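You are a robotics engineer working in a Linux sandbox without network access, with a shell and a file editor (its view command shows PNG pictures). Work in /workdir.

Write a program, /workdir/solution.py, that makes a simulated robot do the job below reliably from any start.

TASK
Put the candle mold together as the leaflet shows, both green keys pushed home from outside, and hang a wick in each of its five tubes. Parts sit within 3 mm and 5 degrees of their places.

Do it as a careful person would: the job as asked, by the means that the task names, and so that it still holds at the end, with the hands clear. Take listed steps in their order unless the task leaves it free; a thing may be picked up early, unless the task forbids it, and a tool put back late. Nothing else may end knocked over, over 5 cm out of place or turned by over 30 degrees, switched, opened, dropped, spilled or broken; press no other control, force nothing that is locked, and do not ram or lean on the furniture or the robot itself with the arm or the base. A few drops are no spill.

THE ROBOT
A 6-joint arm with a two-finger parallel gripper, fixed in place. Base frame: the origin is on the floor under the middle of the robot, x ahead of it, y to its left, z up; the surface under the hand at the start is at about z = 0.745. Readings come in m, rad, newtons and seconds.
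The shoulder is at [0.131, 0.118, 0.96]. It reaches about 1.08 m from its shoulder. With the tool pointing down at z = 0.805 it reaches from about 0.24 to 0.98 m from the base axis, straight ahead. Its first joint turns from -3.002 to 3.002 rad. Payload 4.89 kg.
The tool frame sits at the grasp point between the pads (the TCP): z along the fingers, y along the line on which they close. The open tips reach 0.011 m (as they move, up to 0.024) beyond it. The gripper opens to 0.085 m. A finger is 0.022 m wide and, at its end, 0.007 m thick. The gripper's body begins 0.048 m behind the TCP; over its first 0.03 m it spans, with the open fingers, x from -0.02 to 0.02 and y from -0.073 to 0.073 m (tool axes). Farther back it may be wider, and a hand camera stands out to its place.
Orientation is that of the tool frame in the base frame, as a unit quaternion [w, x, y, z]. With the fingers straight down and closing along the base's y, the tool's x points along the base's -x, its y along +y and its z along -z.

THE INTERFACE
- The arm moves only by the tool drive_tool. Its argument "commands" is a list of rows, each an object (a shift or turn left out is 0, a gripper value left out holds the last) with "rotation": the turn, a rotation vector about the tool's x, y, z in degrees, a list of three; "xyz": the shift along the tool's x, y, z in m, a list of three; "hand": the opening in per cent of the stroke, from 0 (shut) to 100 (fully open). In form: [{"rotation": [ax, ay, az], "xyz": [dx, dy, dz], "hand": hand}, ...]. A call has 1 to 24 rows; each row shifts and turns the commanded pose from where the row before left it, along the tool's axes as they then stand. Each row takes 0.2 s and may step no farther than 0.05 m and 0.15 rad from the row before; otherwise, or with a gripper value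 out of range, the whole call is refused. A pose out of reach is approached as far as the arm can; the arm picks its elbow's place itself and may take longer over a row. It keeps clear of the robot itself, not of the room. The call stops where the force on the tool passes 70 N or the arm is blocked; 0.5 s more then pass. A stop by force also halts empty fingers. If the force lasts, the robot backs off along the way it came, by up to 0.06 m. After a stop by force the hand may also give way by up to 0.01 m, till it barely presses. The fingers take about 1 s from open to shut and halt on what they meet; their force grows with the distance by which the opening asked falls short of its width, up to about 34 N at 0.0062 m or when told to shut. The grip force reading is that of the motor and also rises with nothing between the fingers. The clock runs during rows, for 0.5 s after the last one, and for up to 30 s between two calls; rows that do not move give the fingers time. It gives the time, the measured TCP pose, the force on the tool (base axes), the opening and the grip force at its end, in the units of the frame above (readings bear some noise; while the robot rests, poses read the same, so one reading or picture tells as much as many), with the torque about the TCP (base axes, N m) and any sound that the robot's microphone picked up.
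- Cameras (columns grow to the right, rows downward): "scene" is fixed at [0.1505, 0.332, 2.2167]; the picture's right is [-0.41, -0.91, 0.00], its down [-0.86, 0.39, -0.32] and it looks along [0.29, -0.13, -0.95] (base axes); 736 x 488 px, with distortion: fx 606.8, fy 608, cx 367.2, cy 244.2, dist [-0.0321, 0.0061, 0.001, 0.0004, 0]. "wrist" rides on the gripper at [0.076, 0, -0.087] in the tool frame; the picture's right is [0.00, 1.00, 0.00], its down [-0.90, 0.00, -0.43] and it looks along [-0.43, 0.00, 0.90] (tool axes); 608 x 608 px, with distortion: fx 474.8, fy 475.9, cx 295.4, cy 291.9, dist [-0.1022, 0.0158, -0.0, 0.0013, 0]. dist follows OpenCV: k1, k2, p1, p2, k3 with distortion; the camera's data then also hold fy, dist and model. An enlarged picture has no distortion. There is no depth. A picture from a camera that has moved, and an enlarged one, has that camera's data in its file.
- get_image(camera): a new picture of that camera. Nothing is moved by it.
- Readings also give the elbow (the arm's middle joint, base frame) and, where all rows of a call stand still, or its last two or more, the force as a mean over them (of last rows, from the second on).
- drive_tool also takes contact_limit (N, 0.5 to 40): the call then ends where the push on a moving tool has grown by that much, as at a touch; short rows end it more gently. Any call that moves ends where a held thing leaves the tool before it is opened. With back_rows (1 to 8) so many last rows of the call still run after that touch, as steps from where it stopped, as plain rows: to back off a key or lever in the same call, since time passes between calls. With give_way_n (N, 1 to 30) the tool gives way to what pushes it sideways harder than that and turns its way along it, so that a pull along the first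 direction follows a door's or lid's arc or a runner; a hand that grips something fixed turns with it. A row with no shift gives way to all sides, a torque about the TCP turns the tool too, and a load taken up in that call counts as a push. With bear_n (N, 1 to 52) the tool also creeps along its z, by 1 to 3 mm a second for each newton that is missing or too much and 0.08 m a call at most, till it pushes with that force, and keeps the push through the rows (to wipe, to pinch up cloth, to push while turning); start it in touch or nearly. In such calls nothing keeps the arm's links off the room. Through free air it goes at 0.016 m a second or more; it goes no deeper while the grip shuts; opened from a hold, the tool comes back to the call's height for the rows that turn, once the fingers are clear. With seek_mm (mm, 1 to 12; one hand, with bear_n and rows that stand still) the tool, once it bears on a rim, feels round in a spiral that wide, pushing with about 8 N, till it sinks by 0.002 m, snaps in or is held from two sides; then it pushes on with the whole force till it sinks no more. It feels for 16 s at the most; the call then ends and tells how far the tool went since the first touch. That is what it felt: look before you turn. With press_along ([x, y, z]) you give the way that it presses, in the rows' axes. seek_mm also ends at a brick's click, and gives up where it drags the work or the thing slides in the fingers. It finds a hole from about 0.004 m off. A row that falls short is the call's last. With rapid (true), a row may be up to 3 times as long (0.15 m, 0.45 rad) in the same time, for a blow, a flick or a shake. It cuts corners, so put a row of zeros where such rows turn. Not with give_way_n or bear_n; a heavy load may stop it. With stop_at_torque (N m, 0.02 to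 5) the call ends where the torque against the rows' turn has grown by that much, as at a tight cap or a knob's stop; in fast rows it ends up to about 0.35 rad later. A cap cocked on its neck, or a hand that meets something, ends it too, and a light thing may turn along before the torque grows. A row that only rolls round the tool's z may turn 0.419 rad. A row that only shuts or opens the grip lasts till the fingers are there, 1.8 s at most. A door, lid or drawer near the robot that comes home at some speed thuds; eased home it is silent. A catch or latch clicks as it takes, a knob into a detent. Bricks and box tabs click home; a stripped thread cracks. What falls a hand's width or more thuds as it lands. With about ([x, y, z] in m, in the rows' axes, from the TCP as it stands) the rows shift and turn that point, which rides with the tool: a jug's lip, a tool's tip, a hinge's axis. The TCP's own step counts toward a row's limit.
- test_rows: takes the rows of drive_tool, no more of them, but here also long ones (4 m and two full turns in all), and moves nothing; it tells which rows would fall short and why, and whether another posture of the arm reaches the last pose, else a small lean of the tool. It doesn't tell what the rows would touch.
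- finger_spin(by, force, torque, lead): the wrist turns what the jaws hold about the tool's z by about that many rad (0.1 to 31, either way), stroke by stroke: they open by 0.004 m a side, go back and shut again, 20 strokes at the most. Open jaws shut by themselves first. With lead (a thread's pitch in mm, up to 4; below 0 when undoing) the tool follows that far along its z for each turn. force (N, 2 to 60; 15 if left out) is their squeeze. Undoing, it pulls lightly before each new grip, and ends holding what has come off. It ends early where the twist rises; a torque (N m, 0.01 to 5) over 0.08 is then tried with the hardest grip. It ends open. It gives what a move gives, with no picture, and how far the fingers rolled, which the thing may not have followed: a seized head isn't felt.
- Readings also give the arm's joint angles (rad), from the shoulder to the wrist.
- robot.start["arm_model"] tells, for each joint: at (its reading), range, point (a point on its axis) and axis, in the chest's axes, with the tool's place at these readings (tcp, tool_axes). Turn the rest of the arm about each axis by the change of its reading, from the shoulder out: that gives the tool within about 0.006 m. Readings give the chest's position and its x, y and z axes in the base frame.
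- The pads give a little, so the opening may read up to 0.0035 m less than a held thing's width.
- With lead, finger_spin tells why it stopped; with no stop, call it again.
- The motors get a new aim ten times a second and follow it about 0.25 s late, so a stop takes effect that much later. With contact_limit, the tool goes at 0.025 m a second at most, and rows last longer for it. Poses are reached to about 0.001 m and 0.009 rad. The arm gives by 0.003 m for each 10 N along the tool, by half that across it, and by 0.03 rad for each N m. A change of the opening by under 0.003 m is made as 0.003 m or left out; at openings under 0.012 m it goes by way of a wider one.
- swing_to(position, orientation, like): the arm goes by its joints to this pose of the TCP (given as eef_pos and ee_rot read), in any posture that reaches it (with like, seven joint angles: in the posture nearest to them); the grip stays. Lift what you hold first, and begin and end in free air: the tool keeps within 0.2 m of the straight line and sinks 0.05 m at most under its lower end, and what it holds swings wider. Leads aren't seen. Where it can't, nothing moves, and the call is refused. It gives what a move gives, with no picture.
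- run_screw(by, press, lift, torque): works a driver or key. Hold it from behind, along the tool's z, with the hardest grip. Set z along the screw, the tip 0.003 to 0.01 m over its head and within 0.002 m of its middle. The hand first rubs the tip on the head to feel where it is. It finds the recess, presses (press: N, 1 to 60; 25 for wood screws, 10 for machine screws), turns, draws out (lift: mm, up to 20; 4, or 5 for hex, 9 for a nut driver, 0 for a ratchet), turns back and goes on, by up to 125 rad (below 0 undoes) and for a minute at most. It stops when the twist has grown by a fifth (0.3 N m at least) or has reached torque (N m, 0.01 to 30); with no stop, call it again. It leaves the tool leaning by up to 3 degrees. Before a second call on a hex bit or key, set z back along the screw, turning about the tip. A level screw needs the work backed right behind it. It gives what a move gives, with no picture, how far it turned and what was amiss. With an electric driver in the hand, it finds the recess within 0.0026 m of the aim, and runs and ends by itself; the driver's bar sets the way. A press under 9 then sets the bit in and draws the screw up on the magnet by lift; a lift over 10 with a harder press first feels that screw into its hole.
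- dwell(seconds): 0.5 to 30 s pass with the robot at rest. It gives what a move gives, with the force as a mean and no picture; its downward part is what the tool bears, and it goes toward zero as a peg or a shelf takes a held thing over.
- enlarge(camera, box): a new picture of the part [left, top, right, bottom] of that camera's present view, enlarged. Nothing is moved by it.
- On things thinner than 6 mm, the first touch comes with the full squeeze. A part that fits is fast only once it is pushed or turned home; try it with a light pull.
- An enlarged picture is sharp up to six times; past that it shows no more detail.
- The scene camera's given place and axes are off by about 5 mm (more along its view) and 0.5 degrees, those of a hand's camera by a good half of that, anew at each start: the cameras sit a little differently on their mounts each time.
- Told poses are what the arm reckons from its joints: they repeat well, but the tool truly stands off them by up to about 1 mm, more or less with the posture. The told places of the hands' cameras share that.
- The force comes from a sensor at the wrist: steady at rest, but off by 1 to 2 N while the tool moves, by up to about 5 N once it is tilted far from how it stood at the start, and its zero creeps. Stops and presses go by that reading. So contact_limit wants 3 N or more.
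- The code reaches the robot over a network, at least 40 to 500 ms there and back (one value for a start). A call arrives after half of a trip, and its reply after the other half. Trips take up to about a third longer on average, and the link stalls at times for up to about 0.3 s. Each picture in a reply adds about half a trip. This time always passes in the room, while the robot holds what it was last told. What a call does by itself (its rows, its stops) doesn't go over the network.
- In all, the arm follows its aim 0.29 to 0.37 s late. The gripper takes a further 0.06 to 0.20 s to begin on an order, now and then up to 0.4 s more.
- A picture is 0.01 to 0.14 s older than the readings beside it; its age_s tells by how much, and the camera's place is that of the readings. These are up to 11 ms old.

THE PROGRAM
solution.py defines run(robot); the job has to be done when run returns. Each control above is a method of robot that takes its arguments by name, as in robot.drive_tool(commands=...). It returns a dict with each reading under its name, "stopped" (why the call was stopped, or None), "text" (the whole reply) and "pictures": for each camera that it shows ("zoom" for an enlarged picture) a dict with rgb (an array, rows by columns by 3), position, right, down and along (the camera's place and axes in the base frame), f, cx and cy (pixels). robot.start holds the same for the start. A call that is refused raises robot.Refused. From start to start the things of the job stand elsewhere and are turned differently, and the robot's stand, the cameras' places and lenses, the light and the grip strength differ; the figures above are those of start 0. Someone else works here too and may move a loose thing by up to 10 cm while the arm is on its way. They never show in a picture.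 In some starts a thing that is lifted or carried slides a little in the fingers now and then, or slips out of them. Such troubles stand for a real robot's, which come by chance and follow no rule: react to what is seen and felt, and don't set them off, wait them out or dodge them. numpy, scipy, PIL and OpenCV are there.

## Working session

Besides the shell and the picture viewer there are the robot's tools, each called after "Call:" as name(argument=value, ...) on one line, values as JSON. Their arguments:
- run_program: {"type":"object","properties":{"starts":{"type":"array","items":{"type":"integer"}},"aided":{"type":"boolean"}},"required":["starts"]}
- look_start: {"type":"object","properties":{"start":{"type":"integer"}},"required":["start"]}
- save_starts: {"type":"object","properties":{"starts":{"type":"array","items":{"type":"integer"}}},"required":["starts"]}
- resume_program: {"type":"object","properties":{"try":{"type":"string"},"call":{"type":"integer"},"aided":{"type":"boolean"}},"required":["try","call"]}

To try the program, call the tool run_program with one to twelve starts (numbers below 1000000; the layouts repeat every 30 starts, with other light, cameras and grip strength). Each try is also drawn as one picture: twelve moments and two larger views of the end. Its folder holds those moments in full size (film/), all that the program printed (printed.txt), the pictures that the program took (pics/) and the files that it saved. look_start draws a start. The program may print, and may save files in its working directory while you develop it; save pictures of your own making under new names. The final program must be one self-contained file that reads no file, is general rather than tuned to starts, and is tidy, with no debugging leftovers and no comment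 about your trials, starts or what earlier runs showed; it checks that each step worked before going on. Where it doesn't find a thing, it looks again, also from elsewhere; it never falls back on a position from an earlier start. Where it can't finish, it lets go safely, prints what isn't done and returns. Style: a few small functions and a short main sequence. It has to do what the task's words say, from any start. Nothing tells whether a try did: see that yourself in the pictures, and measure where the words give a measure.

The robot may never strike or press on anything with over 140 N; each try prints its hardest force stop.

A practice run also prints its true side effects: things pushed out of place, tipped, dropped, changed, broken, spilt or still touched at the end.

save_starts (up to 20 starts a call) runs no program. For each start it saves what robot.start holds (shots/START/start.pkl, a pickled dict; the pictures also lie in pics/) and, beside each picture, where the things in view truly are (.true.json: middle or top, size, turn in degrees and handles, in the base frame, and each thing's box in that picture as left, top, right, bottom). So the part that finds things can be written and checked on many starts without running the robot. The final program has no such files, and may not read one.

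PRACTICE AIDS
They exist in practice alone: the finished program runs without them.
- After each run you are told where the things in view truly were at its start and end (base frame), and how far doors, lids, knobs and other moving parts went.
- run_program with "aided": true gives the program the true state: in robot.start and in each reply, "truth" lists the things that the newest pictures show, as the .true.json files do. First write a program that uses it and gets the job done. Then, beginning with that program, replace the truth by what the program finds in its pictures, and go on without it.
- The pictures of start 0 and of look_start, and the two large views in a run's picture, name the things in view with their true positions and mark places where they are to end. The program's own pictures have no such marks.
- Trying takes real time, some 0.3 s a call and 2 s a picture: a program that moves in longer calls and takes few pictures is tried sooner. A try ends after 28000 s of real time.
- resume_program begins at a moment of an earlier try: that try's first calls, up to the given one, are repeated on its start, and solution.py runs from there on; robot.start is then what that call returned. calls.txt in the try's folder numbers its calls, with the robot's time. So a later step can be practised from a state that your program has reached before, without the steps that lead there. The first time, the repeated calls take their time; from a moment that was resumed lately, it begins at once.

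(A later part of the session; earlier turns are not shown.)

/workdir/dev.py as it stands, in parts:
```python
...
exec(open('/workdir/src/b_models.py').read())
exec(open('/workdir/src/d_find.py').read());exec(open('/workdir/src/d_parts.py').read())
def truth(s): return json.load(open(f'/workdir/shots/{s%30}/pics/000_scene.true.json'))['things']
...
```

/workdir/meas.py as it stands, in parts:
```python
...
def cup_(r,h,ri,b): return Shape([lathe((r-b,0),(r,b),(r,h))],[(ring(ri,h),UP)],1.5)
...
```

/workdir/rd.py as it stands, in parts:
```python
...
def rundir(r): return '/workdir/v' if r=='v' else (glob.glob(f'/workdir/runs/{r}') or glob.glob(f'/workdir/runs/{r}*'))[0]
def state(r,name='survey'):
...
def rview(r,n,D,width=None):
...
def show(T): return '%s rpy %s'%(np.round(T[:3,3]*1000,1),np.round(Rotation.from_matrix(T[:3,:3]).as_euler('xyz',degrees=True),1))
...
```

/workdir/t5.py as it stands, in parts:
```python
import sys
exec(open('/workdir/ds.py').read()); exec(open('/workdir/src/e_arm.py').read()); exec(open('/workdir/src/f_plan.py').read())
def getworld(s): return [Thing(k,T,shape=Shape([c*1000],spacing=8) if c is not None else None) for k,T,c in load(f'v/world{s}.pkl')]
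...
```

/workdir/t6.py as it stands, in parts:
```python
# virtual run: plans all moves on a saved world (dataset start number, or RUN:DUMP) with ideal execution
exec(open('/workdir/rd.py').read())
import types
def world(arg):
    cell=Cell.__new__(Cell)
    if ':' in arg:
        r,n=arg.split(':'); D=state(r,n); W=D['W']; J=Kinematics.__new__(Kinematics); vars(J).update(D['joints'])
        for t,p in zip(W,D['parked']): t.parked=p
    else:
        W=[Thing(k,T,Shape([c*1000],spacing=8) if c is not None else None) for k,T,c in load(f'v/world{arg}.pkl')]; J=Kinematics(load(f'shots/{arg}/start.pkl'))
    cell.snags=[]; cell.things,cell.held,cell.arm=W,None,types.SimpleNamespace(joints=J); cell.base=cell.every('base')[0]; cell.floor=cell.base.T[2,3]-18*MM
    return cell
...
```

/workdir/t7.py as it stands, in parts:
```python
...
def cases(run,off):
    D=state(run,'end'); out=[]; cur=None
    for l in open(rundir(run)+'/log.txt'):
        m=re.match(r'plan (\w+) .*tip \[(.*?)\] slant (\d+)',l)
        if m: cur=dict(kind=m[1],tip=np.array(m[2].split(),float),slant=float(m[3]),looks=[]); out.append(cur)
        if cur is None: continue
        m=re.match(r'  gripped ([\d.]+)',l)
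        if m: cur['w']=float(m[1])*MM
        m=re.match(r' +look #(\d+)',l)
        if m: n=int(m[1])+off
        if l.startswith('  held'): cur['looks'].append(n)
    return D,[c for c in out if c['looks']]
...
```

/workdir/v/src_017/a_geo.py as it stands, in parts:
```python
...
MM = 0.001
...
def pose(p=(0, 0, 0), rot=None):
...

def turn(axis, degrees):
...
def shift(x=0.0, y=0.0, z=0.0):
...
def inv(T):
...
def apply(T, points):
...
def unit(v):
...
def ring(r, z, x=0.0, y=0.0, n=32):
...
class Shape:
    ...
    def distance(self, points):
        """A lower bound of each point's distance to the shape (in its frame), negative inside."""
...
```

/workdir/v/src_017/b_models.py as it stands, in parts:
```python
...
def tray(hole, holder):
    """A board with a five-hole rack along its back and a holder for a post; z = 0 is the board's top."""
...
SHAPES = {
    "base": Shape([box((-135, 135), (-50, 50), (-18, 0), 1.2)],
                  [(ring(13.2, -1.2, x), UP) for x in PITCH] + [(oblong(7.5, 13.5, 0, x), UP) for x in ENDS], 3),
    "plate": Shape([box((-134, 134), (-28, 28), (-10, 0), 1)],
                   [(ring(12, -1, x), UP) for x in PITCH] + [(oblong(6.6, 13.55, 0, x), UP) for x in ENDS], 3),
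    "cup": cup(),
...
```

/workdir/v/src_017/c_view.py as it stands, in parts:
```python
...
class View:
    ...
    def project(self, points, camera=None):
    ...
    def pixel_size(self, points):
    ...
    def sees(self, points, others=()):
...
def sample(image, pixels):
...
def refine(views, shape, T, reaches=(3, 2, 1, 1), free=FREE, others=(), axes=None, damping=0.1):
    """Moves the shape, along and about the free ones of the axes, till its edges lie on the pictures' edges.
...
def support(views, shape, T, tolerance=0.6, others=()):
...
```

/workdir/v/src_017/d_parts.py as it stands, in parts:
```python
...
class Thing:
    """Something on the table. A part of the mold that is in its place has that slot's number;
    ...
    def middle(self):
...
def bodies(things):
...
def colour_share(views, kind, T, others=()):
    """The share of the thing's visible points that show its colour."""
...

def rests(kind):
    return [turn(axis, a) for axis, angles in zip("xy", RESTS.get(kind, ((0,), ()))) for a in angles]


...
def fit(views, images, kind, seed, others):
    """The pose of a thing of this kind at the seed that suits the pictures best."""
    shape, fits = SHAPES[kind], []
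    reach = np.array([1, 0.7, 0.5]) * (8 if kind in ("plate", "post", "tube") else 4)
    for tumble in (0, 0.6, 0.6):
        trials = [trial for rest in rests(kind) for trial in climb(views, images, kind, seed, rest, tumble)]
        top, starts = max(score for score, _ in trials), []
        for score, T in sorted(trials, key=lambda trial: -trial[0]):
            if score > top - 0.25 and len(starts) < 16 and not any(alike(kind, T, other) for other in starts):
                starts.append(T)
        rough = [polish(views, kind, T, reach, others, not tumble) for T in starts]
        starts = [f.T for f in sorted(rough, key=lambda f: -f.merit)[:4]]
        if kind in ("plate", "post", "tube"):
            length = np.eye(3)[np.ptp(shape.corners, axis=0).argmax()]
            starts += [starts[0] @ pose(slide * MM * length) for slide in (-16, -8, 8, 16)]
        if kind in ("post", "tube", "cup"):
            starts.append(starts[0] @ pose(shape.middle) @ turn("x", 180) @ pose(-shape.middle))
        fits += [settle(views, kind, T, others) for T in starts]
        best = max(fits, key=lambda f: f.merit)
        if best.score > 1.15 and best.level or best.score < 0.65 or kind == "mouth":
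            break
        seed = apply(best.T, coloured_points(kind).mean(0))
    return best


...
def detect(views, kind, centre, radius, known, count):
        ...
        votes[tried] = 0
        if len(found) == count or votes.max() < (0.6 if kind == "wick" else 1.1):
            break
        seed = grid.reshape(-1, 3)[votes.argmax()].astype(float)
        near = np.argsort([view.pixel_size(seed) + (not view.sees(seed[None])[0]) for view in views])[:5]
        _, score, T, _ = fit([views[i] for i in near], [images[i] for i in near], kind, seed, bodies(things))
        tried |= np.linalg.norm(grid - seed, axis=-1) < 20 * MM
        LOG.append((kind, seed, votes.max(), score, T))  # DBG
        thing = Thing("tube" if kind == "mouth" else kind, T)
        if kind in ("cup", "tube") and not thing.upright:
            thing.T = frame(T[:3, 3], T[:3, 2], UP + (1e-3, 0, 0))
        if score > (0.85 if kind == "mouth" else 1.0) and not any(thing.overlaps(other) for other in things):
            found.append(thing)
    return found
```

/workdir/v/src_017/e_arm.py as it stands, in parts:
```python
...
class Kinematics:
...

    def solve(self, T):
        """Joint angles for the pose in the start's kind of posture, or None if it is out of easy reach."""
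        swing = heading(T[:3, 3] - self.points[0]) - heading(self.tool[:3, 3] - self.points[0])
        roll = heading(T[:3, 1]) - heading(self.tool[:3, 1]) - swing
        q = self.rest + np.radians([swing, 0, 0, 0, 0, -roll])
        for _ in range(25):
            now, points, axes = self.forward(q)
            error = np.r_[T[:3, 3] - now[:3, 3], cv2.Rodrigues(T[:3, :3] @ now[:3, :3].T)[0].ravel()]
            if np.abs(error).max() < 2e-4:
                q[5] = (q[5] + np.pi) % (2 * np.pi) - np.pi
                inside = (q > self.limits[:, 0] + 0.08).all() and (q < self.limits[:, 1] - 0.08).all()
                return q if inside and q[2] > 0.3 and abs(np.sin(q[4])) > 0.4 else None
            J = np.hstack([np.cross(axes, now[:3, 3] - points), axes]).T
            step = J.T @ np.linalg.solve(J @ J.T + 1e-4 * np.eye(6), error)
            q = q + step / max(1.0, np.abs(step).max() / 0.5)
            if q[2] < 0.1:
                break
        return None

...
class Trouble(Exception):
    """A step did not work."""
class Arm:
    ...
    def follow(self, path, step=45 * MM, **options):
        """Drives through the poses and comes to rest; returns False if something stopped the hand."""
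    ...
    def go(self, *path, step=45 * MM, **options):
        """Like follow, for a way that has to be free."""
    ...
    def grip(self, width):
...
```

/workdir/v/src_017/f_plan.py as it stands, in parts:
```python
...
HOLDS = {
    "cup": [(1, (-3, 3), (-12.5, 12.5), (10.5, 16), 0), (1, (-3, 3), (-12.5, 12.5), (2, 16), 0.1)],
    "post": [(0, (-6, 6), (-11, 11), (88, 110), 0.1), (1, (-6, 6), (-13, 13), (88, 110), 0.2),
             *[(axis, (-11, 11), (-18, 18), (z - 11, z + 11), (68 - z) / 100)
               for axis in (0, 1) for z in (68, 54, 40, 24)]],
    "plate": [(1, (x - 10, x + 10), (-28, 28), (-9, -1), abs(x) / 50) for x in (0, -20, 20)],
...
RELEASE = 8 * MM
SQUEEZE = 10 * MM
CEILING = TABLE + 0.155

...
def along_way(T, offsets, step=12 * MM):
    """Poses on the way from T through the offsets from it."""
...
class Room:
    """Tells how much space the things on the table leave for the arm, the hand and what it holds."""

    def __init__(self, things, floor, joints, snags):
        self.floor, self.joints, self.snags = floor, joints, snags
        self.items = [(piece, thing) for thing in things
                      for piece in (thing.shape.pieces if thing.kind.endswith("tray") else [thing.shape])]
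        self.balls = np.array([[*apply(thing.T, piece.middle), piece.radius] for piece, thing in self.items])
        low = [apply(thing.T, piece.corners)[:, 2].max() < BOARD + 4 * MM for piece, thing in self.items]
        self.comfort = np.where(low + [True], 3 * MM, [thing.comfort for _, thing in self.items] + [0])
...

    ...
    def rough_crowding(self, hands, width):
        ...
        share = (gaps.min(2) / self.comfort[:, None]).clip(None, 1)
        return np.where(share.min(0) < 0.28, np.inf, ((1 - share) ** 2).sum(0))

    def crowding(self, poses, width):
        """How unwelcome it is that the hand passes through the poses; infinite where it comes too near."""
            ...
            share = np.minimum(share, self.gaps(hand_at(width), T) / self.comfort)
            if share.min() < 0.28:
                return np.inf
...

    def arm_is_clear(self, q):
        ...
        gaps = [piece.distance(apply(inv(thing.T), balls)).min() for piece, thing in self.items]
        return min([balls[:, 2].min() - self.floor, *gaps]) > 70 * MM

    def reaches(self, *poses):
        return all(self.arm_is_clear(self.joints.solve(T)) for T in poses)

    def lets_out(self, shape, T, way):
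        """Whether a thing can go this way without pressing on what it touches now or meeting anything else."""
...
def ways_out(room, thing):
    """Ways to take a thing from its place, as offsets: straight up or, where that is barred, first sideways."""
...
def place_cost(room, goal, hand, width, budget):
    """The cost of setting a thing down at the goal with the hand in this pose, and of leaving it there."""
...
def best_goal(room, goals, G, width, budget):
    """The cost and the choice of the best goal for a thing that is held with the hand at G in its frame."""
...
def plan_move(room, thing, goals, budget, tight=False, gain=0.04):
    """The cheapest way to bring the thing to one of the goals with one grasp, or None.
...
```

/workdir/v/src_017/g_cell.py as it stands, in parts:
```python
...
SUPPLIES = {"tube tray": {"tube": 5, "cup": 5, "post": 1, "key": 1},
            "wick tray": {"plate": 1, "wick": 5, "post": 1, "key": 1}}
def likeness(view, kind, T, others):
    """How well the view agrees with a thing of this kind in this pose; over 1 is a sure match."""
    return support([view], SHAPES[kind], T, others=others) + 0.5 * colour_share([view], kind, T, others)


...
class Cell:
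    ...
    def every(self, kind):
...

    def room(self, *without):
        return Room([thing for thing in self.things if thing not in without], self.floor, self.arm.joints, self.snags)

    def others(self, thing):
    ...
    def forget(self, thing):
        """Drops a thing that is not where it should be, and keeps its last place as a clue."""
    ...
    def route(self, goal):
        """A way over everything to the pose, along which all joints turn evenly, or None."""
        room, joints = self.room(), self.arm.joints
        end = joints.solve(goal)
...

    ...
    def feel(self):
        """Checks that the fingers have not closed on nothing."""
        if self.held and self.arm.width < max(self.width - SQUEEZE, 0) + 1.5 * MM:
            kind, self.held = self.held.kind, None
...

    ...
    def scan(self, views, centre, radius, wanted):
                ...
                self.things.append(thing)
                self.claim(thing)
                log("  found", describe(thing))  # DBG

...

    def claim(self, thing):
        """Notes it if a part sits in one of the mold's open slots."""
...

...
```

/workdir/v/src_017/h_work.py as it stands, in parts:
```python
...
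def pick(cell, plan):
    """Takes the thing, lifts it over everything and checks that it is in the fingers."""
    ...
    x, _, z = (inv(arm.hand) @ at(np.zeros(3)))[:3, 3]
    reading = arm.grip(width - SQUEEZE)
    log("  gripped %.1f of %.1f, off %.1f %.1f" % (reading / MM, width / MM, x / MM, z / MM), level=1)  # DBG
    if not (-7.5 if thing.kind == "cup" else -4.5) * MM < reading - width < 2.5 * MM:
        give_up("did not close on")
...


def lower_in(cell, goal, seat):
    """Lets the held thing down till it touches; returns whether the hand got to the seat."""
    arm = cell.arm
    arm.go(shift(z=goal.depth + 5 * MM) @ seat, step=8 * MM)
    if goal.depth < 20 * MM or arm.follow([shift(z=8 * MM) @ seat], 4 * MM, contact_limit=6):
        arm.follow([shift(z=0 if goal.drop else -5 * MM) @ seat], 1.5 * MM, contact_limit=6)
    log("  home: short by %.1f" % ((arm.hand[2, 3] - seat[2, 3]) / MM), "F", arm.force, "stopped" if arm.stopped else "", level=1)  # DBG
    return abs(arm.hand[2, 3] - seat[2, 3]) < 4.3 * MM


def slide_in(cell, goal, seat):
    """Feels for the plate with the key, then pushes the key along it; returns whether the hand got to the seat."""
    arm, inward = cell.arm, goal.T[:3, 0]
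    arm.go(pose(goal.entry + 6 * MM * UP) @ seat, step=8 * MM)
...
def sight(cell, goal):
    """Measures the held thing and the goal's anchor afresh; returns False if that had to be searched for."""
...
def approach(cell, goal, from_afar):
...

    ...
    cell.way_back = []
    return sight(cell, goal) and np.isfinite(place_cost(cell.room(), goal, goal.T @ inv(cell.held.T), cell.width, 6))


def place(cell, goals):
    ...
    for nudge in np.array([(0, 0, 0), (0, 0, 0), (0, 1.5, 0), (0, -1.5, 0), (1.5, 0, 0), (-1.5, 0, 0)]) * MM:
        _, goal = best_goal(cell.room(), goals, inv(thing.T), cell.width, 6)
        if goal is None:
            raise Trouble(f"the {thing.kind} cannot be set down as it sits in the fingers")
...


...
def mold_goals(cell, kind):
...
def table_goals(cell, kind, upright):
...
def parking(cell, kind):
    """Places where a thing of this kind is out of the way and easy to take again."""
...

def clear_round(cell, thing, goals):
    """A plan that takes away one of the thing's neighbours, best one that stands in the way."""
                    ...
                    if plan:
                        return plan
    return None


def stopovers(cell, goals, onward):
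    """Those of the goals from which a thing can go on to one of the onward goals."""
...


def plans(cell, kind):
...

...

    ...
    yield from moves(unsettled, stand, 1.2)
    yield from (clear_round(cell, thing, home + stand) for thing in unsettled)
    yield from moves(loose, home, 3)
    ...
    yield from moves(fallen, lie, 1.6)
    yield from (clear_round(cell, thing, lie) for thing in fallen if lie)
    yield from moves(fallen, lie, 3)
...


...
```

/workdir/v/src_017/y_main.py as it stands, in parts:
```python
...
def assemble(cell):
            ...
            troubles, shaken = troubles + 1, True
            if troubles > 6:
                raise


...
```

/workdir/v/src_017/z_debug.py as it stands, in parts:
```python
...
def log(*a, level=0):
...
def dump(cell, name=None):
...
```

```bash
cd /workdir && for r in 016 017; do for f in runs/${r}_*/log.txt; do echo -n "$(echo $f | cut -d/ -f2): "; awk '/^plan/{k=$2; n++} /TROUBLE/&&/left the tool|no longer|slid/{printf "%s(%d) ", k, n}' $f; echo; done; done | grep "("; grep -h "home: short" runs/017_*/log.txt | wc -l; for k in cup post plate key tube wick; do echo -n "$k: "; awk -v K=$k '/^plan/{k=$2} /home: short/&&k==K{printf "%d ", $4+($4>0?0.5:-0.5)}' runs/017_*/log.txt | tr ' ' '\n' | sort -n | uniq -c | awk '{printf "%s:%s ", $2, $1}'; echo; done; grep -h "pushed to" runs/017_*/log.txt | cut -c1-60; grep -h "inspect key" runs/017_*/log.txt | awk '{print $5,$6,$7}' | tr '\n' ' '
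```

```text
016_start14: cup(1) cup(4) cup(6) 
016_start15: cup(1) cup(4) 
016_start17: wick(20) 
016_start23: post(7) tube(15) 
016_start24: cup(3) 
016_start26: key(14) key(16) 
016_start29: post(6) 
017_start16: cup(3) 
017_start3: tube(16) tube(17) 
017_start4: key(10) 
017_start8: post(6) cup(9) 
286
cup: -2:1 -1:3 0:31 1:21 2:5 3:2 4:4 5:3 6:3 7:2 8:4 9:1 
post: -2:1 -1:3 0:19 1:3 10:7 11:4 12:2 13:1 
plate: 0:7 1:4 
key: -3:8 -2:13 -1:7 0:5 1:2 
tube: -2:1 -1:1 0:19 1:27 2:7 9:1 10:1 11:8 12:7 13:1 
wick: 0:7 1:29 2:7 3:1 4:1 6:1 7:1 
  pushed to 2.6 F [-0.1 -1.   0.2]  [1264s #312]
  pushed to 2.6 F [-0.1  1.1  0.2]  [1290s #321]
  pushed to 1.7 F [-0.4 -0.2  0.9]  [1470s #330]
  pushed to 2.7 F [ 1.1 -0.3  0.4]  [1489s #338]
  pushed to 2.6 F [ 1.5 -0.3  0.9]  [1918s #449]
  pushed to 1.2 F [-0.8  0.2  0.6]  [1568s #373]
  pushed to 1.7 F [ 0.2  0.2 -0.1]  [1602s #382]
  pushed to 1.9 F [ 0.6 -0.8 -0.4]  [1044s #278]
  pushed to 1.9 F [-0.5  0.  -0.3]  [1078s #287]
  pushed to 2.4 F [ 0.4  0.3 -0.7]  [1233s #305]
  pushed to 1.9 F [-0.9  0.3 -1.8]  [1262s #314]
  pushed to 1.4 F [-0.5  0.4  0. ]  [1424s #327]
  pushed to 3.0 F [ 1.5 -0.9 -0.4]  [1445s #335]
  pushed to 1.3 F [-0.6 -0.4 -0.4]  [1412s #332]
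  pushed to 2.8 F [ 0.6  0.3 -0.4]  [1438s #341]
  pushed to 2.4 F [0.8 0.5 0.2]  [1424s #358]
  pushed to 2.6 F [-0.8  0.3  0.7]  [1449s #367]
  pushed to 1.7 F [ 0.4 -0.4  0.8]  [1161s #291]
  pushed to 2.8 F [-0.8  0.6  0.4]  [1195s #300]
  pushed to 2.8 F [ 0.1 -0.8  0.6]  [1447s #377]
  pushed to 1.5 F [0.2 0.5 0.2]  [1469s #386]
[-1. -0.5]  [1.4 0.2]  [-0.8 -1.2]  [0.5 0.6]  [-0.7 -1.2]  [0.1 0.7]  [-1. 0.9]  [ 0.8 -0.7] [-0.9 1. ] [-3. -0.2]  [-1. 1.]  [-0.8 0.3]  [-1.1 1. ] [-0.7 0.2]  [-1. 0.]  [ 0.9 -1.1] [-0.5 -0. ] [ 0.2 -0.7] [-0.1 0.2]  [-0.6 -1.2]  [-0.1 -0.1]  [0.6 0.2]  [ 0.1 -0.5] [-0.5 0.3]  [-0.2 -0.4]  [-0.4 0.2]  [-0.9 0.5]  [ 0.2 -0.4] [-0.3 1.1]  [-0.9 -0.7]  [-0.2 1.2]  [-1.1 -0.7]  [-0.1 -0.1]  [-0.4 0.3]  [0.3 0.4]  [-0.7 0.2]  [-0.1 0.5]  [-0.2 0.2]  [-0.7 0.7]  [0.7 0.1]  [-0.3 1.1]  [-0.6 -0.3]  [-0.5 1.2]  [-0.3 -0.3]  [-0.2 -0.8]  [0.4 0.7]  [-0.5 -0.4]  [-0. 0.6]  [-0.8 -0.9]  [-0. 0.7]  [-1.3 -0.3]  [1. 0.4]  [-1.7 -0.1]  [-0. 0.4]  [-0.8 0.1]  [-0.5 0.4]  [-0.8 -0.1]  [1. 0.2]  
```

```bash
cd /workdir && for k in cup post plate key tube wick; do echo -n "$k: "; awk -v K=$k '/^plan/{k=$2} /home: short/&&k==K{printf "%d ", $4+($4>0?0.5:-0.5)}' runs/016_*/log.txt | tr ' ' '\n' | sort -n | uniq -c | awk '{printf "%s:%s ", $2, $1}'; echo; done; for f in runs/017_*/log.txt; do awk -v F=$(echo $f | cut -d/ -f2) '/^plan/{if(bad)print F, p, s; p=$2" "$(NF-9)" "$(NF-8)" "$(NF-7)" "$(NF-6)" sl"$(NF-4)" "$NF; s=""; bad=0} /home: short/{s=s" "$4; if($4>2.5)bad=1} /set down/{s=s" | "$(NF-7)" "$(NF-6)" "$(NF-5)}' $f; done
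```

```text
cup: -4:6 -3:19 -2:17 -1:7 0:10 1:2 
post: -3:1 -2:1 -1:2 0:15 1:3 2:2 3:1 9:1 10:7 11:5 12:2 14:5 15:1 
plate: -1:2 0:3 1:7 
key: -3:16 -2:11 -1:2 0:4 1:3 2:2 6:1 7:1 8:7 9:2 10:1 17:1 18:1 27:1 
tube: -1:4 0:13 1:18 2:7 3:1 
wick: 0:3 1:28 2:4 3:3 4:2 
017_start0 cup [ 0. 0. 10.3] sl0 #57]  6.7 1.8 | [-35.5 -0.5 -8.
017_start0 post [ 0. 0. 57.] sl0 #146]  10.2 0.2 | [108.1 -0.6 0.
017_start0 post [ 1.1 0. 62.7] sl45 #192]  10.1 11.1 10.1 12.4 12.5 0.8 | [-108.4 0.3 0.
017_start1 cup tip [-0.4 0. 11.8] sl15 #113]  3.9 | [71.8 -0.2 -8.
017_start16 post tip [-1.1 0. 62.7] sl45 #253]  9.9 0.1 | [108. 0.2 0.
017_start2 cup tip [-6. 0. 11.8] sl0 #80]  7.9 6.9 7.7 8.8 7.5 2.3 | 0.5 -0.6 -8.
017_start2 wick tip [0. 0. 3.5] sl0 #435]  6.7 2.0 | 0.9 -0.3 102.
017_start26 cup [ 0. 0. 10.3] sl0 #89]  5.5 1.6 | 0.1 0.5 -8.
017_start26 cup [ 6. 0. 11.8] sl0 #112]  3.1 | [35.2 -0.3 -8.
017_start3 post tip [-2.8 0. 57.4] sl15 #180]  9.6 0.1 | [107.9 -0.1 0.
017_start4 cup [ 0. 0. 10.3] sl0 #45]  4.8 0.6 | [-71.7 0.4 -8.
017_start4 wick tip [0. 0. 3.5] sl0 #530]  5.8 3.5 | 36.4 1. 102.
017_start5 cup tip [-0.4 0. 11.8] sl15 #75]  4.0 | 0.1 -0.3 -8.
017_start5 cup [ 0. 0. 11.8] sl0 #115]  3.7 | [72.2 0.5 -8.
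017_start5 post [ 0. 0. 57.] sl0 #158]  10.2 10.3 12.1 10.5 10.7 10.7 0.2 | [-243. -116.5 -6.
017_start7 cup [ 0. 0. 10.3] sl0 #55]  6.2 5.0 5.6 0.3 | [-72.5 0.6 -8.
017_start7 cup [ 0. 0. 10.3] sl0 #105]  4.9 -0.2 | [-0.3 -0.5 -8.
017_start7 cup [ 0. 0. 11.8] sl0 #128]  3.3 | [35.6 -0.1 -8.
017_start8 cup tip [-3.7 0. 11.1] sl15 #104]  3.9 | 1.7 -0.6 -8.
017_start8 cup [ 0. 0. 10.3] sl0 #232]  7.5 0.8 | [70.8 0.2 -8.
017_start8 tube tip [-3. 0. 97.] sl0 #468]  12.3 12.6 11.8 12.0 12.0 12.1 0.7 | [237.7 86.7 -2.
017_start8 tube [ 0. 0. 97.] sl0 #515]  11.1 11.8 11.4 11.5 10.9 11.2 1.3 | [295.8 156.8 -2.
```

```bash
cd /workdir && export OMP_NUM_THREADS=1 OPENBLAS_NUM_THREADS=1 && grep -n "SQUEEZE\|grip(" v/src_016/*.py | head -20; cat > x1.py <<'E'
exec(open('/workdir/t6.py').read().split("if __name__")[0])
cell=world('017_start5:trouble2'); D=state('017_start5','trouble2')
kind,T=D['held']; G=inv(T); J=cell.arm.joints
print(J.limits, J.rest)
goal=mold_goals(cell,'key')[0]; hand=goal.T@G
for a in (-6,-3,0,3,6): print(a,J.solve(hand@turn('y',a)), J.solve(hand@turn('z',a)))
cell=world('017_start18:trouble1'); cup_=[t for t in cell.every('cup') if t.loose][0]
loose=[t for t in cell.things if t.loose]
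for name,goals in (('home',mold_goals(cell,'cup')),('stand',parking(cell,'cup'))):
    t0=time.time(); p=plan_move(cell.room(*loose),cup_,goals,3); print(name,p and (p.cost,show(cup_.T@p.pinch),p.way),time.time()-t0)
print(ways_out(cell.room(cup_),cup_))
E
python3 x1.py
```

```text
v/src_016/e_arm.py:113:    def grip(self, width):
v/src_016/h_work.py:15:    arm.grip(width + SLACK)
v/src_016/h_work.py:25:    reading = arm.grip(width - (3.5 if thing.kind == "cup" else 7) * MM)
v/src_016/h_work.py:101:    arm.grip(cell.width + RELEASE)
v/src_016/h_work.py:120:    arm.grip(cell.width + SLACK)
v/src_016/h_work.py:231:        cell.arm.grip(cell.width + SLACK)
[[-2.97  2.97]
 [-1.66  1.95]
 [ 0.03  2.86]
 [-1.15  4.76]
 [-2.97  2.97]
 [-3.05  3.05]] [ 0.86 -0.14  1.99  1.85  1.57  0.86]
-6 None [0.75 0.29 2.06 2.58 1.53 2.87]
-3 None [0.75 0.29 2.06 2.58 1.53 2.92]
0 None None
3 [0.75 0.28 2.09 2.67 1.52 2.97] None
6 [0.74 0.28 2.13 2.75 1.51 2.97] None
home (np.float64(1.274580578152022), '[768.4 382.6 790.7] rpy [ 180.   45. -179.]', [array([-0.06, -0.  ,  0.06]), array([-0.06, -0.  ,  0.15])]) 15.750821828842163
stand (np.float64(0.778737332479664), '[765.3 382.5 785.4] rpy [ 180.   45. -179.]', [array([-0.06, -0.  ,  0.06]), array([-0.06, -0.  ,  0.15])]) 9.982461214065552
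[[array([0.  , 0.  , 0.01]), array([0.05, 0.  , 0.01]), array([0.05, 0.  , 0.15])], [array([0.  , 0.  , 0.01]), array([0.05, 0.02, 0.01]), array([0.05, 0.02, 0.15])], [array([0.  , 0.  , 0.01]), array([0.04, 0.04, 0.01]), array([0.04, 0.04, 0.15])], [array([0.  , 0.  , 0.01]), array([-0.05,  0.  ,  0.01]), array([-0.05,  0.  ,  0.15])]]
```

```bash
cd /workdir && export OMP_NUM_THREADS=1 OPENBLAS_NUM_THREADS=1 && cat ds.py | head -40; cat > x2.py <<'E'
exec(open('/workdir/rd.py').read())
import re
def depth(view,T,others=()):
    facing=unit(view.eye-apply(T,(0,0,0.008)))@T[:3,2]
    z=16*(facing>0)
    pts=apply(T,np.vstack([ring(r,z,n=12) for r in (3,5.5,8,9.5)])*MM)
    if not view.sees(pts,others).all(): return None
    light=np.log(sample(view.rgb[...,0].astype(np.float32),view.project(pts)[None])[0]+6)
    return facing,np.subtract(*np.percentile(light,(88,12))),view.pixel_size(pts[0])/MM
rows=[]
for r in ['017_start8','017_start2','017_start4','017_start0','017_start7','017_start22','016_start14','016_start29']:
    d=rundir(r); dumps=sorted(int(os.path.basename(f)[1:-4]) for f in glob.glob(d+'/s[0-9]*.pkl'))
    looks=[int(x) for x in re.findall(r'look #(\d+)',open(d+'/log.txt').read())]
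    for a in dumps[:12]:
        D=state(r,'s%03d'%a)
        near=[n for n in looks if n<=a][-(2 if a>dumps[0] else 12):]+[n for n in looks if n>a][:2]
        for n in near:
            try: v=rview(r,n,D,0.037)
            except Exception as e: continue
            for t in D['W']:
                if t.kind=='cup':
                    others=bodies(o for o in D['W'] if o is not t)
                    T=refine([v],t.shape,t.T,(3,2,1),(0,1),others)
                    if support([v],t.shape,T,others=others)<0.4 or colour_share([v],'cup',T,others)<0.7: continue
                    x=depth(v,T,others)
                    if x: rows.append((r,n,*x,t.middle[0],t.middle[1],t.upright))
pickle.dump(rows,open('v/hollow.pkl','wb'))
A=np.array([r[2:] for r in rows],float)
for lo,hi in ((-1,-.7),(-.7,-.5),(-.5,-.3),(-.3,0),(0,.3),(.3,.5),(.5,.7),(.7,.85),(.85,1)):
    for p0,p1 in ((0,.6),(.6,.95),(.95,3)):
        m=(A[:,0]>lo)&(A[:,0]<=hi)&(A[:,2]>p0)&(A[:,2]<=p1)
        if m.any(): print((lo,hi),(p0,p1),m.sum(),np.percentile(A[m,1],(0,2,10,50,90,100)))
for r in rows:
    if r[2]>0.4 and r[3]<0.15 or r[2]<-0.4: print(r[0],r[1],np.array(r[2:],float))
E
time python3 x2.py
```

```text
exec(open('/workdir/dev.py').read())
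RUNS={int(d.split('start')[1]):d for d in sorted(glob.glob('/workdir/runs/00[789]_*')+glob.glob('/workdir/runs/010_*')) if os.path.exists(d+'/O0.pkl')}
WOOD={}
def pic(s,n):
    P=load(f'{RUNS[s]}/{n}.pkl'); P['rgb']=cv2.imdecode(P['png'],1); return P
def dsview(s,n,mount=np.eye(4)):
    P=pic(s,n); v=View(P,mount,None if n=='O1' else WOOD.setdefault(s,None) if s in WOOD else WOOD.setdefault(s,dsview(s,'O1').wood)); v.blinds=[(hand_at(P['width'],True).grown(1.5*MM),v.told@inv(LENS))]; return v
def has(s,n): return os.path.exists(f'{RUNS[s]}/{n}.pkl')
def tile(ims,cols,size=None,labels=None):
    out=[]
    for i,im in enumerate(ims):
        if size: k=size/max(im.shape[:2]); im=cv2.resize(im,None,fx=k,fy=k,interpolation=cv2.INTER_AREA)
        im=im.copy()
        if labels: cv2.putText(im,str(labels[i]),(3,14),0,0.5,(0,255,255),1)
        out.append(im)
    H=max(i.shape[0] for i in out);W=max(i.shape[1] for i in out)
    out=[cv2.copyMakeBorder(i,0,H-i.shape[0],0,W-i.shape[1],0) for i in out]
    while len(out)%cols: out.append(out[0]*0)
    return np.vstack([np.hstack(out[i:i+cols]) for i in range(0,len(out),cols)])
(-1, -0.7) (0.6, 0.95) 1 [0.03 0.03 0.03 0.03 0.03 0.03]
(-1, -0.7) (0.95, 3) 1 [0.03 0.03 0.03 0.03 0.03 0.03]
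(-0.5, -0.3) (0, 0.6) 1 [0.07 0.07 0.07 0.07 0.07 0.07]
(-0.3, 0) (0, 0.6) 7 [0.13 0.14 0.15 0.35 0.38 0.41]
(-0.3, 0) (0.6, 0.95) 3 [0.15 0.16 0.19 0.34 0.37 0.38]
(0, 0.3) (0, 0.6) 1 [0.17 0.17 0.17 0.17 0.17 0.17]
(0, 0.3) (0.6, 0.95) 5 [0.22 0.23 0.25 0.32 0.52 0.65]
(0, 0.3) (0.95, 3) 8 [0.19 0.19 0.21 0.34 0.44 0.45]
(0.3, 0.5) (0, 0.6) 2 [0.29 0.3  0.31 0.4  0.48 0.5 ]
(0.3, 0.5) (0.6, 0.95) 5 [0.17 0.17 0.17 0.19 0.33 0.37]
(0.3, 0.5) (0.95, 3) 1 [0.32 0.32 0.32 0.32 0.32 0.32]
(0.5, 0.7) (0, 0.6) 6 [0.43 0.43 0.43 0.49 0.55 0.59]
(0.5, 0.7) (0.6, 0.95) 16 [0.36 0.37 0.41 0.45 0.49 0.58]
(0.5, 0.7) (0.95, 3) 9 [0.34 0.34 0.36 0.39 0.44 0.46]
(0.7, 0.85) (0, 0.6) 30 [0.33 0.34 0.36 0.49 0.56 0.63]
(0.7, 0.85) (0.6, 0.95) 54 [0.35 0.36 0.41 0.46 0.5  0.58]
(0.7, 0.85) (0.95, 3) 54 [0.34 0.36 0.38 0.44 0.52 0.58]
(0.85, 1) (0, 0.6) 262 [0.26 0.31 0.35 0.43 0.52 0.85]
(0.85, 1) (0.6, 0.95) 316 [0.24 0.27 0.3  0.36 0.44 0.58]
(0.85, 1) (0.95, 3) 79 [0.29 0.31 0.33 0.37 0.42 0.53]
016_start14 153 [-0.8   0.03  0.91  0.54  0.39  0.  ]
016_start14 155 [-0.93  0.03  0.97  0.54  0.39  0.  ]
016_start14 160 [-0.42  0.07  0.31  0.54  0.39  0.  ]
real	0m20.899s
user	0m20.735s
sys	0m0.393s
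```

```bash
cd /workdir && python3 - <<'E'
import re
def sub(f,a,b,n=1):
    s=open(f).read(); assert s.count(a)>=1,(f,a); assert n==0 or s.count(a)==n,(f,a,s.count(a)); open(f,'w').write(s.replace(a,b))
# --- cup ends
sub('src/d_parts.py','''def rests(kind):''','''def flipped(kind, T):
    middle = pose(SHAPES[kind].middle)
    return T @ middle @ turn("x", 180) @ inv(middle)


def cup_end_fits(view, T, others):
    """1 if the end that a cup turns to the camera looks as it should (hollow or flat), -1 if not, 0 if none shows."""
    facing = unit(view.eye - apply(T, SHAPES["cup"].middle)) @ T[:3, 2]
    points = apply(T, np.vstack([ring(r, 16 * (facing > 0), n=12) for r in (3, 5.5, 8, 9)]) * MM)
    if abs(facing) < 0.5 or not view.sees(points, others).all():
        return 0
    light = np.log(sample(view.rgb[..., 0].astype(np.float32), view.project(points)[None]) + 6)
    return np.sign(facing * (np.ptp(np.percentile(light, (12, 88))) - 0.15))


def rests(kind):''')
sub('src/d_parts.py','''starts.append(starts[0] @ pose(shape.middle) @ turn("x", 180) @ pose(-shape.middle))''','''starts.append(flipped(kind, starts[0]))''')
sub('src/d_parts.py','''        thing = Thing("tube" if kind == "mouth" else kind, T)
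''','''        if kind == "cup" and sum(cup_end_fits(view, T, bodies(things)) for view in views) < 0:
            T = flipped(kind, T)
        thing = Thing("tube" if kind == "mouth" else kind, T)
''')
sub('src/g_cell.py','''    return support([view], SHAPES[kind], T, others=others) + 0.5''','''    if kind == "cup" and cup_end_fits(view, T, others) < 0:
        return 0.0
    return support([view], SHAPES[kind], T, others=others) + 0.5''')
# --- ground
sub('src/g_cell.py','''                self.claim(thing)
                log("  found"''','''                self.ground(thing)
                self.claim(thing)
                log("  found"''')
sub('src/g_cell.py','''    def claim(self, thing):''','''    def ground(self, thing):
        """Sets a low thing exactly onto the table or the tray under it, if it is all but there."""
        foot = np.array([[*thing.middle[:2], self.floor + 6 * MM]])
        on_tray = any(tray.shape.distance(apply(inv(tray.T), foot)) < 0 for tray in self.things if tray.kind in SUPPLIES)
        height = apply(thing.T, thing.shape.corners)[:, 2].min() - self.floor - 12 * MM * on_tray
        if abs(height) < 3 * MM and (thing.kind in ("cup", "key") or not thing.upright):
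            thing.T = shift(z=-height) @ thing.T

    def claim(self, thing):''')
# --- squeeze
sub('src/f_plan.py','''SQUEEZE = 10 * MM
''','''SQUEEZE = {kind: (4 if kind == "cup" else 10) * MM for kind in HOLDS}
''')
sub('src/h_work.py','arm.grip(width - SQUEEZE)','arm.grip(width - SQUEEZE[thing.kind])')
sub('src/g_cell.py','''        if self.held and self.arm.width < max(self.width - SQUEEZE, 0) + 1.5 * MM:''','''        if self.held and self.held.kind != "cup" and self.arm.width < max(self.width - SQUEEZE[self.held.kind], 0) + 1.5 * MM:''')
E
grep -h "grip 21.5" runs/016_*/log.txt | awk '{print $4}' | sort -n | uniq -c | tr '\n' ' '; grep -B8 -A6 "TROUBLE" runs/016_start14/log.txt runs/016_start15/log.txt runs/016_start24/log.txt | grep -v "look\|track" | cut -d- -f2- | cut -c1-150 | head -70; sed -n 20,36p v/src_016/h_work.py; grep -n -A10 "def look" v/src_016/g_cell.py
```

```text
      1 21.1       1 21.2       5 21.6       1 21.9      10 22.0       6 22.1      19 22.3      13 22.4       7 22.5       1 22.7       2 22.8       4 22.9       1 23.2       1 23.9       1 24.0       1 24.8       1 27.2     drive 19  off [-0.4 -0.6  0.5] 0.49 F [-0.1  0.  -0.1] 
  held cup [-0.  -0.2  1. ] [-0.   0.3  0. ] score 1.35
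    drive 15  off [ 0.9 -0.5 -0.7] 0.34 F [-0.1 -0.1  0.3] 
  held cup [ 0.1 -0.2  0.9] [-0.   0.3 -0. ] score 1.30
  anchor base [ 0.1 -0.1  0. ] 0.01 deg 295 0.91
    drive 10  off [ 0.7 -0.5 10.7] 0.35 F [0.5 0.1 0.5] stopped in row 7: the held thing left the tool; the commanded pose is now the measured one
runs/016_start14/log.txt:TROUBLE the hand was stopped: stopped in row 7: the held thing left the tool; the commanded pose is now the measured one [206
    drive 11  off [ 0.  -0.6 -0. ] 0.00 F [-0.3  0.2 -0.1] 
  held cup [-0.9 -0.2 -1. ] [ 0.  -2.1  0. ] score 0.29
    grip 37.0 -> 37.2 F [-0.5  0.4  0.1] 
search [0.6 0.1 0.8] {'cup': 1} [216s #52]
    drive 9  off [ 0.  -0.2 -0.2] 0.25 F [-0.3  0.   0. ] 
-
    drive 8 {'contact_limit': 6} off [-0.4 -0.6  0.1] 0.58 F [-0.1 -0.5  0.9] 
    grip 21.5 -> 21.6 F [-0.3 -1.1  2.3] 
  gripped 21.6 of 25.0
    drive 19  off [-0.2 -0.7 -0.1] 0.17 F [ 0.2 -0.3  0.5] 
  held cup [ 0.6  1.8 -0.4] [-0.   7.3  0. ] score 0.41
runs/016_start14/log.txt:TROUBLE the cup is no longer in the fingers [355s #107]
    grip 37.0 -> 37.2 F [0.3 0.  0.7] 
search [0.6 0.4 0.8] {'cup': 1} [357s #108]
    drive 10  off [-0.6  0.1 -0.6] 0.17 F [-0.5 -0.5  0.1] 
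    drive 12  off [-0.4 -0.8 -0.7] 0.18 F [ 0.6 -1.3  1.2] 
-
    drive 9  off [-0.2 -0.5  0.1] 0.34 F [-0.1 -0.3  1.4] 
    drive 9 {'contact_limit': 6} off [-0.1 -0.  -0.5] 0.34 F [0.  0.3 0.3] 
    grip 21.5 -> 24.0 F [0.6 0.  1. ] stopped in row 2: the held thing left the tool; the commanded pose is now the measured one
    grip 21.5 -> 24.8 F [0.5 0.2 0.9] 
  gripped 24.8 of 25.0
    drive 19  off [ -0.2  -0.3 -82.3] 0.32 F [-0.2 -0.4  0.6] stopped in row 8: the held thing left the tool; the commanded pose is now the measured o
runs/016_start14/log.txt:TROUBLE the hand was stopped: stopped in row 8: the held thing left the tool; the commanded pose is now the measured one [439
    drive 8  off [ 0.3  0.4 -0.1] 0.16 F [0.2 0.4 0.5] 
  held cup [ 1.7 -0.   0.5] [-0.   6.2  0. ] score 0.35
    grip 37.0 -> 37.6 F [0.2 0.5 0.6] 
search [0.6 0.4 0.8] {'cup': 1} [446s #147]
    drive 10  off [ 0.4 -0.5 -0.1] 0.13 F [ 0.  -0.2  0.3] 
-
    drive 20  off [0.7 1.  0. ] 0.16 F [-0.3  1.   0.3] 
  held cup [-1.6  0.1  1.8] [ 0.  -0.2 -0. ] score 1.38
    drive 15  off [ 2.7  1.7 -0.2] 0.37 F [0.3 0.7 0.3] 
  held cup [-1.4  0.1  1.6] [ 0.  -0.2  0. ] score 1.35
  anchor base [-0.1 -0.2  0. ] 0.01 deg 405 0.95
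    drive 10  off [ 0.4  0.7 -0.2] 0.46 F [-0.1  0.3  0.4] stopped in row 10: the held thing left the tool; the commanded pose is now the measured one
runs/016_start15/log.txt:TROUBLE the hand was stopped: stopped in row 10: the held thing left the tool; the commanded pose is now the measured one [26
    drive 11  off [-0.2  0.   0.4] 0.00 F [0.  0.1 0.2] 
  held cup [-0.   0.4  0. ] [ 0.  -0.7  0. ] score 0.23
    grip 37.0 -> 37.7 F [0.  0.2 0.4] 
search [0.6 0.1 0.8] {'cup': 1} [271s #53]
    drive 10  off [0.3 0.5 0.5] 0.22 F [-0.4  0.5  0. ] 
-
    drive 10  off [-0.1 -0.5  0.2] 0.28 F [0.  0.9 0. ] 
    drive 9 {'contact_limit': 6} off [ 0.4 -0.3  0.2] 0.27 F [-0.1  1.1  0.6] 
    grip 21.5 -> 22.1 F [-0.1  1.3  1.1] 
  gripped 22.1 of 25.0
    drive 20  off [ -0.3  -0.7 -33.3] 0.27 F [-0.1  0.6  0.1] stopped in row 14: the held thing left the tool; the commanded pose is now the measured 
runs/016_start15/log.txt:TROUBLE the hand was stopped: stopped in row 14: the held thing left the tool; the commanded pose is now the measured one [44
    drive 5  off [0.2 0.2 0.5] 0.00 F [-0.4  0.9 -0.3] 
  held cup [3.7 1.2 6.6] [-0.  1. -0.] score 0.57
    grip 37.0 -> 37.1 F [-0.3  1.   0. ] 
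search [0.5 0.3 0.8] {'cup': 1} [456s #113]
    drive 11  off [-0.1  0.1  0.1] 0.35 F [-0.1  1.   0.8] 
-
    drive 9  off [ 0.3 -0.1  0.3] 0.21 F [-0.1 -0.4  0.6] 
    drive 9 {'contact_limit': 6} off [0.4 0.2 0.2] 0.20 F [ 0.7  0.2 -0.5] 
    grip 21.5 -> 22.3 F [1.  0.2 0.1] 
  gripped 22.3 of 25.0
    drive 19  off [   0.4   -0.  -120.9] 0.20 F [ 0.7 -0.1 -0.8] stopped in row 4: the held thing left the tool; the commanded pose is now the measure
runs/016_start24/log.txt:TROUBLE the hand was stopped: stopped in row 4: the held thing left the tool; the commanded pose is now the measured one [340
    drive 11  off [-0.6 -0.1  0.2] 0.00 F [ 0.7 -0.4 -0.2] 
  held cup [-0.   0.3 -0.1] [0.  0.6 0. ] score 0.18
    for offset, before in zip([*low[::-1], np.zeros(3)], [top, *low[::-1]]):
        cell.way_back.append(at(before))
        if not arm.follow([at(offset)], 5 * MM, contact_limit=6):
            cell.forget(thing)
            raise Trouble(f"the fingers met something on their way to the {thing.kind}")
    reading = arm.grip(width - (3.5 if thing.kind == "cup" else 7) * MM)
    log("  gripped %.1f of %.1f" % (reading / MM, width / MM), level=1)  # DBG
    if not -5.5 * MM < reading - width < 2.5 * MM:
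        cell.forget(thing)
        raise Trouble(f"the fingers did not close on the {thing.kind}")
    cell.things.remove(thing)
    cell.held, cell.width, cell.taken, thing.T = thing, width, inv(G), inv(G)
    cell.rise()
    cell.look()


def lower_in(cell, goal, seat):
115:    def look(self):
116-        """A new view; what the hand holds is measured in it."""
117-        view = self.arm.look()
118-        if self.held and not self.track_held(view):
119-            kind, self.held = self.held.kind, None
120-            self.clues.insert(0, self.arm.hand[:3, 3])
121-            raise Trouble(f"the {kind} is no longer in the fingers")
122-        return view
123-
124-    def observe(self, target, swing, slant, distance):
125-        """A view of the target from about the given side (degrees off the robot's), in a list; empty if there is none."""
```

```bash
cd /workdir && cat > sub.py <<'E'
def sub(f,a,b,n=1):
    f='/workdir/src/'+f if '/' not in f else f
    s=open(f).read(); assert s.count(a)>=1,(f,a); assert n==0 or s.count(a)==n,(f,a,s.count(a)); open(f,'w').write(s.replace(a,b))
E
python3 - <<'E'
from sub import sub
sub('f_plan.py','''SQUEEZE = {kind: (4 if kind == "cup" else 10) * MM for kind in HOLDS}
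''','''SQUEEZE = 7.5 * MM
''')
sub('h_work.py','arm.grip(width - SQUEEZE[thing.kind])','arm.grip(width - SQUEEZE)')
sub('g_cell.py','''        if self.held and self.held.kind != "cup" and self.arm.width < max(self.width - SQUEEZE[self.held.kind], 0) + 1.5 * MM:''','''        if self.held and self.arm.width < max(self.width - SQUEEZE, 0) + MM:''')
sub('h_work.py','''    if not (-7.5 if thing.kind == "cup" else -4.5) * MM < reading - width < 2.5 * MM:''','''    if not (MM - SQUEEZE if thing.kind == "cup" else -4.5 * MM) < reading - width < 2.5 * MM:''')
sub('h_work.py','''    """Lets the held thing down till it touches; returns whether the hand got to the seat."""
    arm = cell.arm
    arm.go(shift(z=goal.depth + 5 * MM) @ seat, step=8 * MM)
    if goal.depth < 20 * MM or arm.follow([shift(z=8 * MM) @ seat], 4 * MM, contact_limit=6):
        arm.follow([shift(z=0 if goal.drop else -5 * MM) @ seat], 1.5 * MM, contact_limit=6)
''','''    """Lets the held thing down till it touches; returns whether the hand got to the seat.
    A cup goes in best from a loose grip, and a tenon that stops on its bevel needs a firmer push."""
    arm = cell.arm
    arm.go(shift(z=goal.depth + 5 * MM) @ seat, step=8 * MM)
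    if goal.kind == "cup" and goal.depth:
        arm.grip(cell.width - 4 * MM)
    if goal.depth < 20 * MM or arm.follow([shift(z=8 * MM) @ seat], 4 * MM, contact_limit=6):
        arm.follow([shift(z=0 if goal.drop else -5 * MM) @ seat], 1.5 * MM, contact_limit=6)
    if goal.kind in ("post", "plate") and 4 * MM < arm.hand[2, 3] - seat[2, 3] < goal.depth - 0.7 * MM:
        log("  firm push from %.1f" % ((arm.hand[2, 3] - seat[2, 3]) / MM), level=1)  # DBG
        arm.follow([shift(z=-1 * MM) @ seat], 1.5 * MM, contact_limit=16)
''')
# --- caution
sub('e_arm.py','''    def solve(self, T):
        """Joint angles for the pose in the start's kind of posture, or None if it is out of easy reach."""''','''    def solve(self, T, margin=0.0):
        """Joint angles for the pose in the start's kind of posture, or None if it is out of easy reach
        or comes within the margin (rad) of that."""''')
sub('e_arm.py','''                inside = (q > self.limits[:, 0] + 0.08).all() and (q < self.limits[:, 1] - 0.08).all()
                return q if inside and q[2] > 0.3 and abs(np.sin(q[4])) > 0.4 else None''','''                leeway = [*(q - self.limits[:, 0] - 0.04), *(self.limits[:, 1] - q - 0.04), q[2] - 0.24, abs(np.sin(q[4])) - 0.33]
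                return q if min(leeway) > margin else None''')
sub('f_plan.py','''    """Tells how much space the things on the table leave for the arm, the hand and what it holds."""

    def __init__(self, things, floor, joints, snags):
        self.floor, self.joints, self.snags = floor, joints, snags
''','''    """Tells how much space the things on the table leave for the arm, the hand and what it holds.
    Plans are made with caution, so that they still hold when the measures change a little."""

    def __init__(self, things, floor, joints, snags, caution):
        self.floor, self.joints, self.snags, self.caution = floor, joints, snags, caution
        self.least = 0.28 if caution else 0.12
''')
sub('f_plan.py','share.min(0) < 0.28','share.min(0) < self.least')
sub('f_plan.py','if share.min() < 0.28','if share.min() < self.least')
sub('f_plan.py','''*gaps]) > 70 * MM''','''*gaps]) > (72 if self.caution else 64) * MM''')
sub('f_plan.py','''self.joints.solve(T)) for T in poses)''','''self.joints.solve(T, 0.09 * self.caution)) for T in poses)''')
sub('g_cell.py','''    def room(self, *without):
        return Room([thing for thing in self.things if thing not in without], self.floor, self.arm.joints, self.snags)
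''','''    def room(self, *without, caution=True):
        things = [thing for thing in self.things if thing not in without]
        return Room(things, self.floor, self.arm.joints, self.snags, caution)
''')
sub('g_cell.py','''room, joints = self.room(), self.arm.joints''','''room, joints = self.room(caution=False), self.arm.joints''')
sub('h_work.py','''    return sight(cell, goal) and np.isfinite(place_cost(cell.room(), goal, goal.T @ inv(cell.held.T), cell.width, 6))''',
'''    return sight(cell, goal) and place_cost(cell.room(caution=False), goal, goal.T @ inv(cell.held.T), cell.width, 6) < 6''')
sub('h_work.py','''        _, goal = best_goal(cell.room(), goals, inv(thing.T), cell.width, 6)
        if goal is None:''','''        choices = (best_goal(cell.room(caution=caution), goals, inv(thing.T), cell.width, 6)[1] for caution in (True, False))
        goal = next(filter(None, choices), None)
        if goal is None:''')
# --- clearing
s=open('src/h_work.py').read()
a=s.index('def clear_round'); b=s.index('def stopovers')
s=s[:a]+'''def hindrance(cell, plan, other):
    """How much another thing is in the way of the plan's pick."""
    room, thing = Room([other], -1, cell.arm.joints, [], True), plan.thing
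    hands = [thing.T @ plan.pinch, *along_way(thing.T @ plan.pinch, plan.way)]
    free = room.reaches(hands[0], hands[-1]) and room.lets_out(thing.shape, thing.T, plan.way)
    return room.crowding(hands, plan.opening) if free else np.inf


def clearings(cell, thing, goals):
    """Tries for a move that takes away a part which keeps the thing from being brought to the goals."""
    for radius in (0.1, 0.4):
        others = [other for other in cell.things if other.loose and other is not thing and other.kind not in ("plate", "wick")
                  and np.linalg.norm((other.middle - thing.middle)[:2]) < radius]
        wish = others and plan_move(cell.room(thing, *others), thing, goals, 1.8)
        for other in sorted(others, key=lambda other: -hindrance(cell, wish, other)) if wish else ():
            for spots in (parking(cell, other.kind), table_goals(cell, other.kind, False)):
                if hindrance(cell, wish, other) > 0.2:
                    spots = [goal for goal in spots if hindrance(cell, wish, Thing(other.kind, goal.T)) < 0.05]
                    yield spots and plan_move(cell.room(other), other, spots, 1.8)


'''+s[b:]
open('src/h_work.py','w').write(s)
sub('h_work.py','''    yield from (clear_round(cell, thing, home + stand) for thing in unsettled)''','''    yield from (plan for thing in unsettled for plan in clearings(cell, thing, home + stand))''')
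sub('h_work.py','''    yield from (clear_round(cell, thing, lie) for thing in fallen if lie)''','''    yield from (plan for thing in fallen if lie for plan in clearings(cell, thing, lie))''')
sub('h_work.py','''        return plan
    raise Trouble(f"no {kind} can be taken")''','''        return plan
    for thing in cell.every(kind):
        if thing.loose:
            cell.forget(thing)
    raise Trouble(f"no {kind} can be taken")''')
sub('y_main.py','if troubles > 6:','if troubles > 9:')
E
sed -i 's/cell.snags=\[\];/cell.snags=[]; cell.clues=[];/' t6.py
export OMP_NUM_THREADS=1 OPENBLAS_NUM_THREADS=1
(N=4 timeout 500 python3 t6.py 017_start18:trouble1 017_start5:trouble1 > v/o1.txt 2>&1 &  N=3 timeout 500 python3 t6.py 017_start5:s293 2 > v/o2.txt 2>&1; wait); cat v/o1.txt v/o2.txt
```

```text
017_start18:trouble1 212s: tube>rack 0.3 (69s), tube>lie 0.6 s45 (94s), cup>stand 1.1 s45 w2 (48s), cup 0.1
017_start5:trouble1 30s: key 0.4, FAIL no key can be taken (27s)
017_start5:s293 90s: key>stand 0.0 (39s), key 1.5 (49s), tube 0.1
2 2s: cup 0.1, cup 0.1, cup 0.1
```

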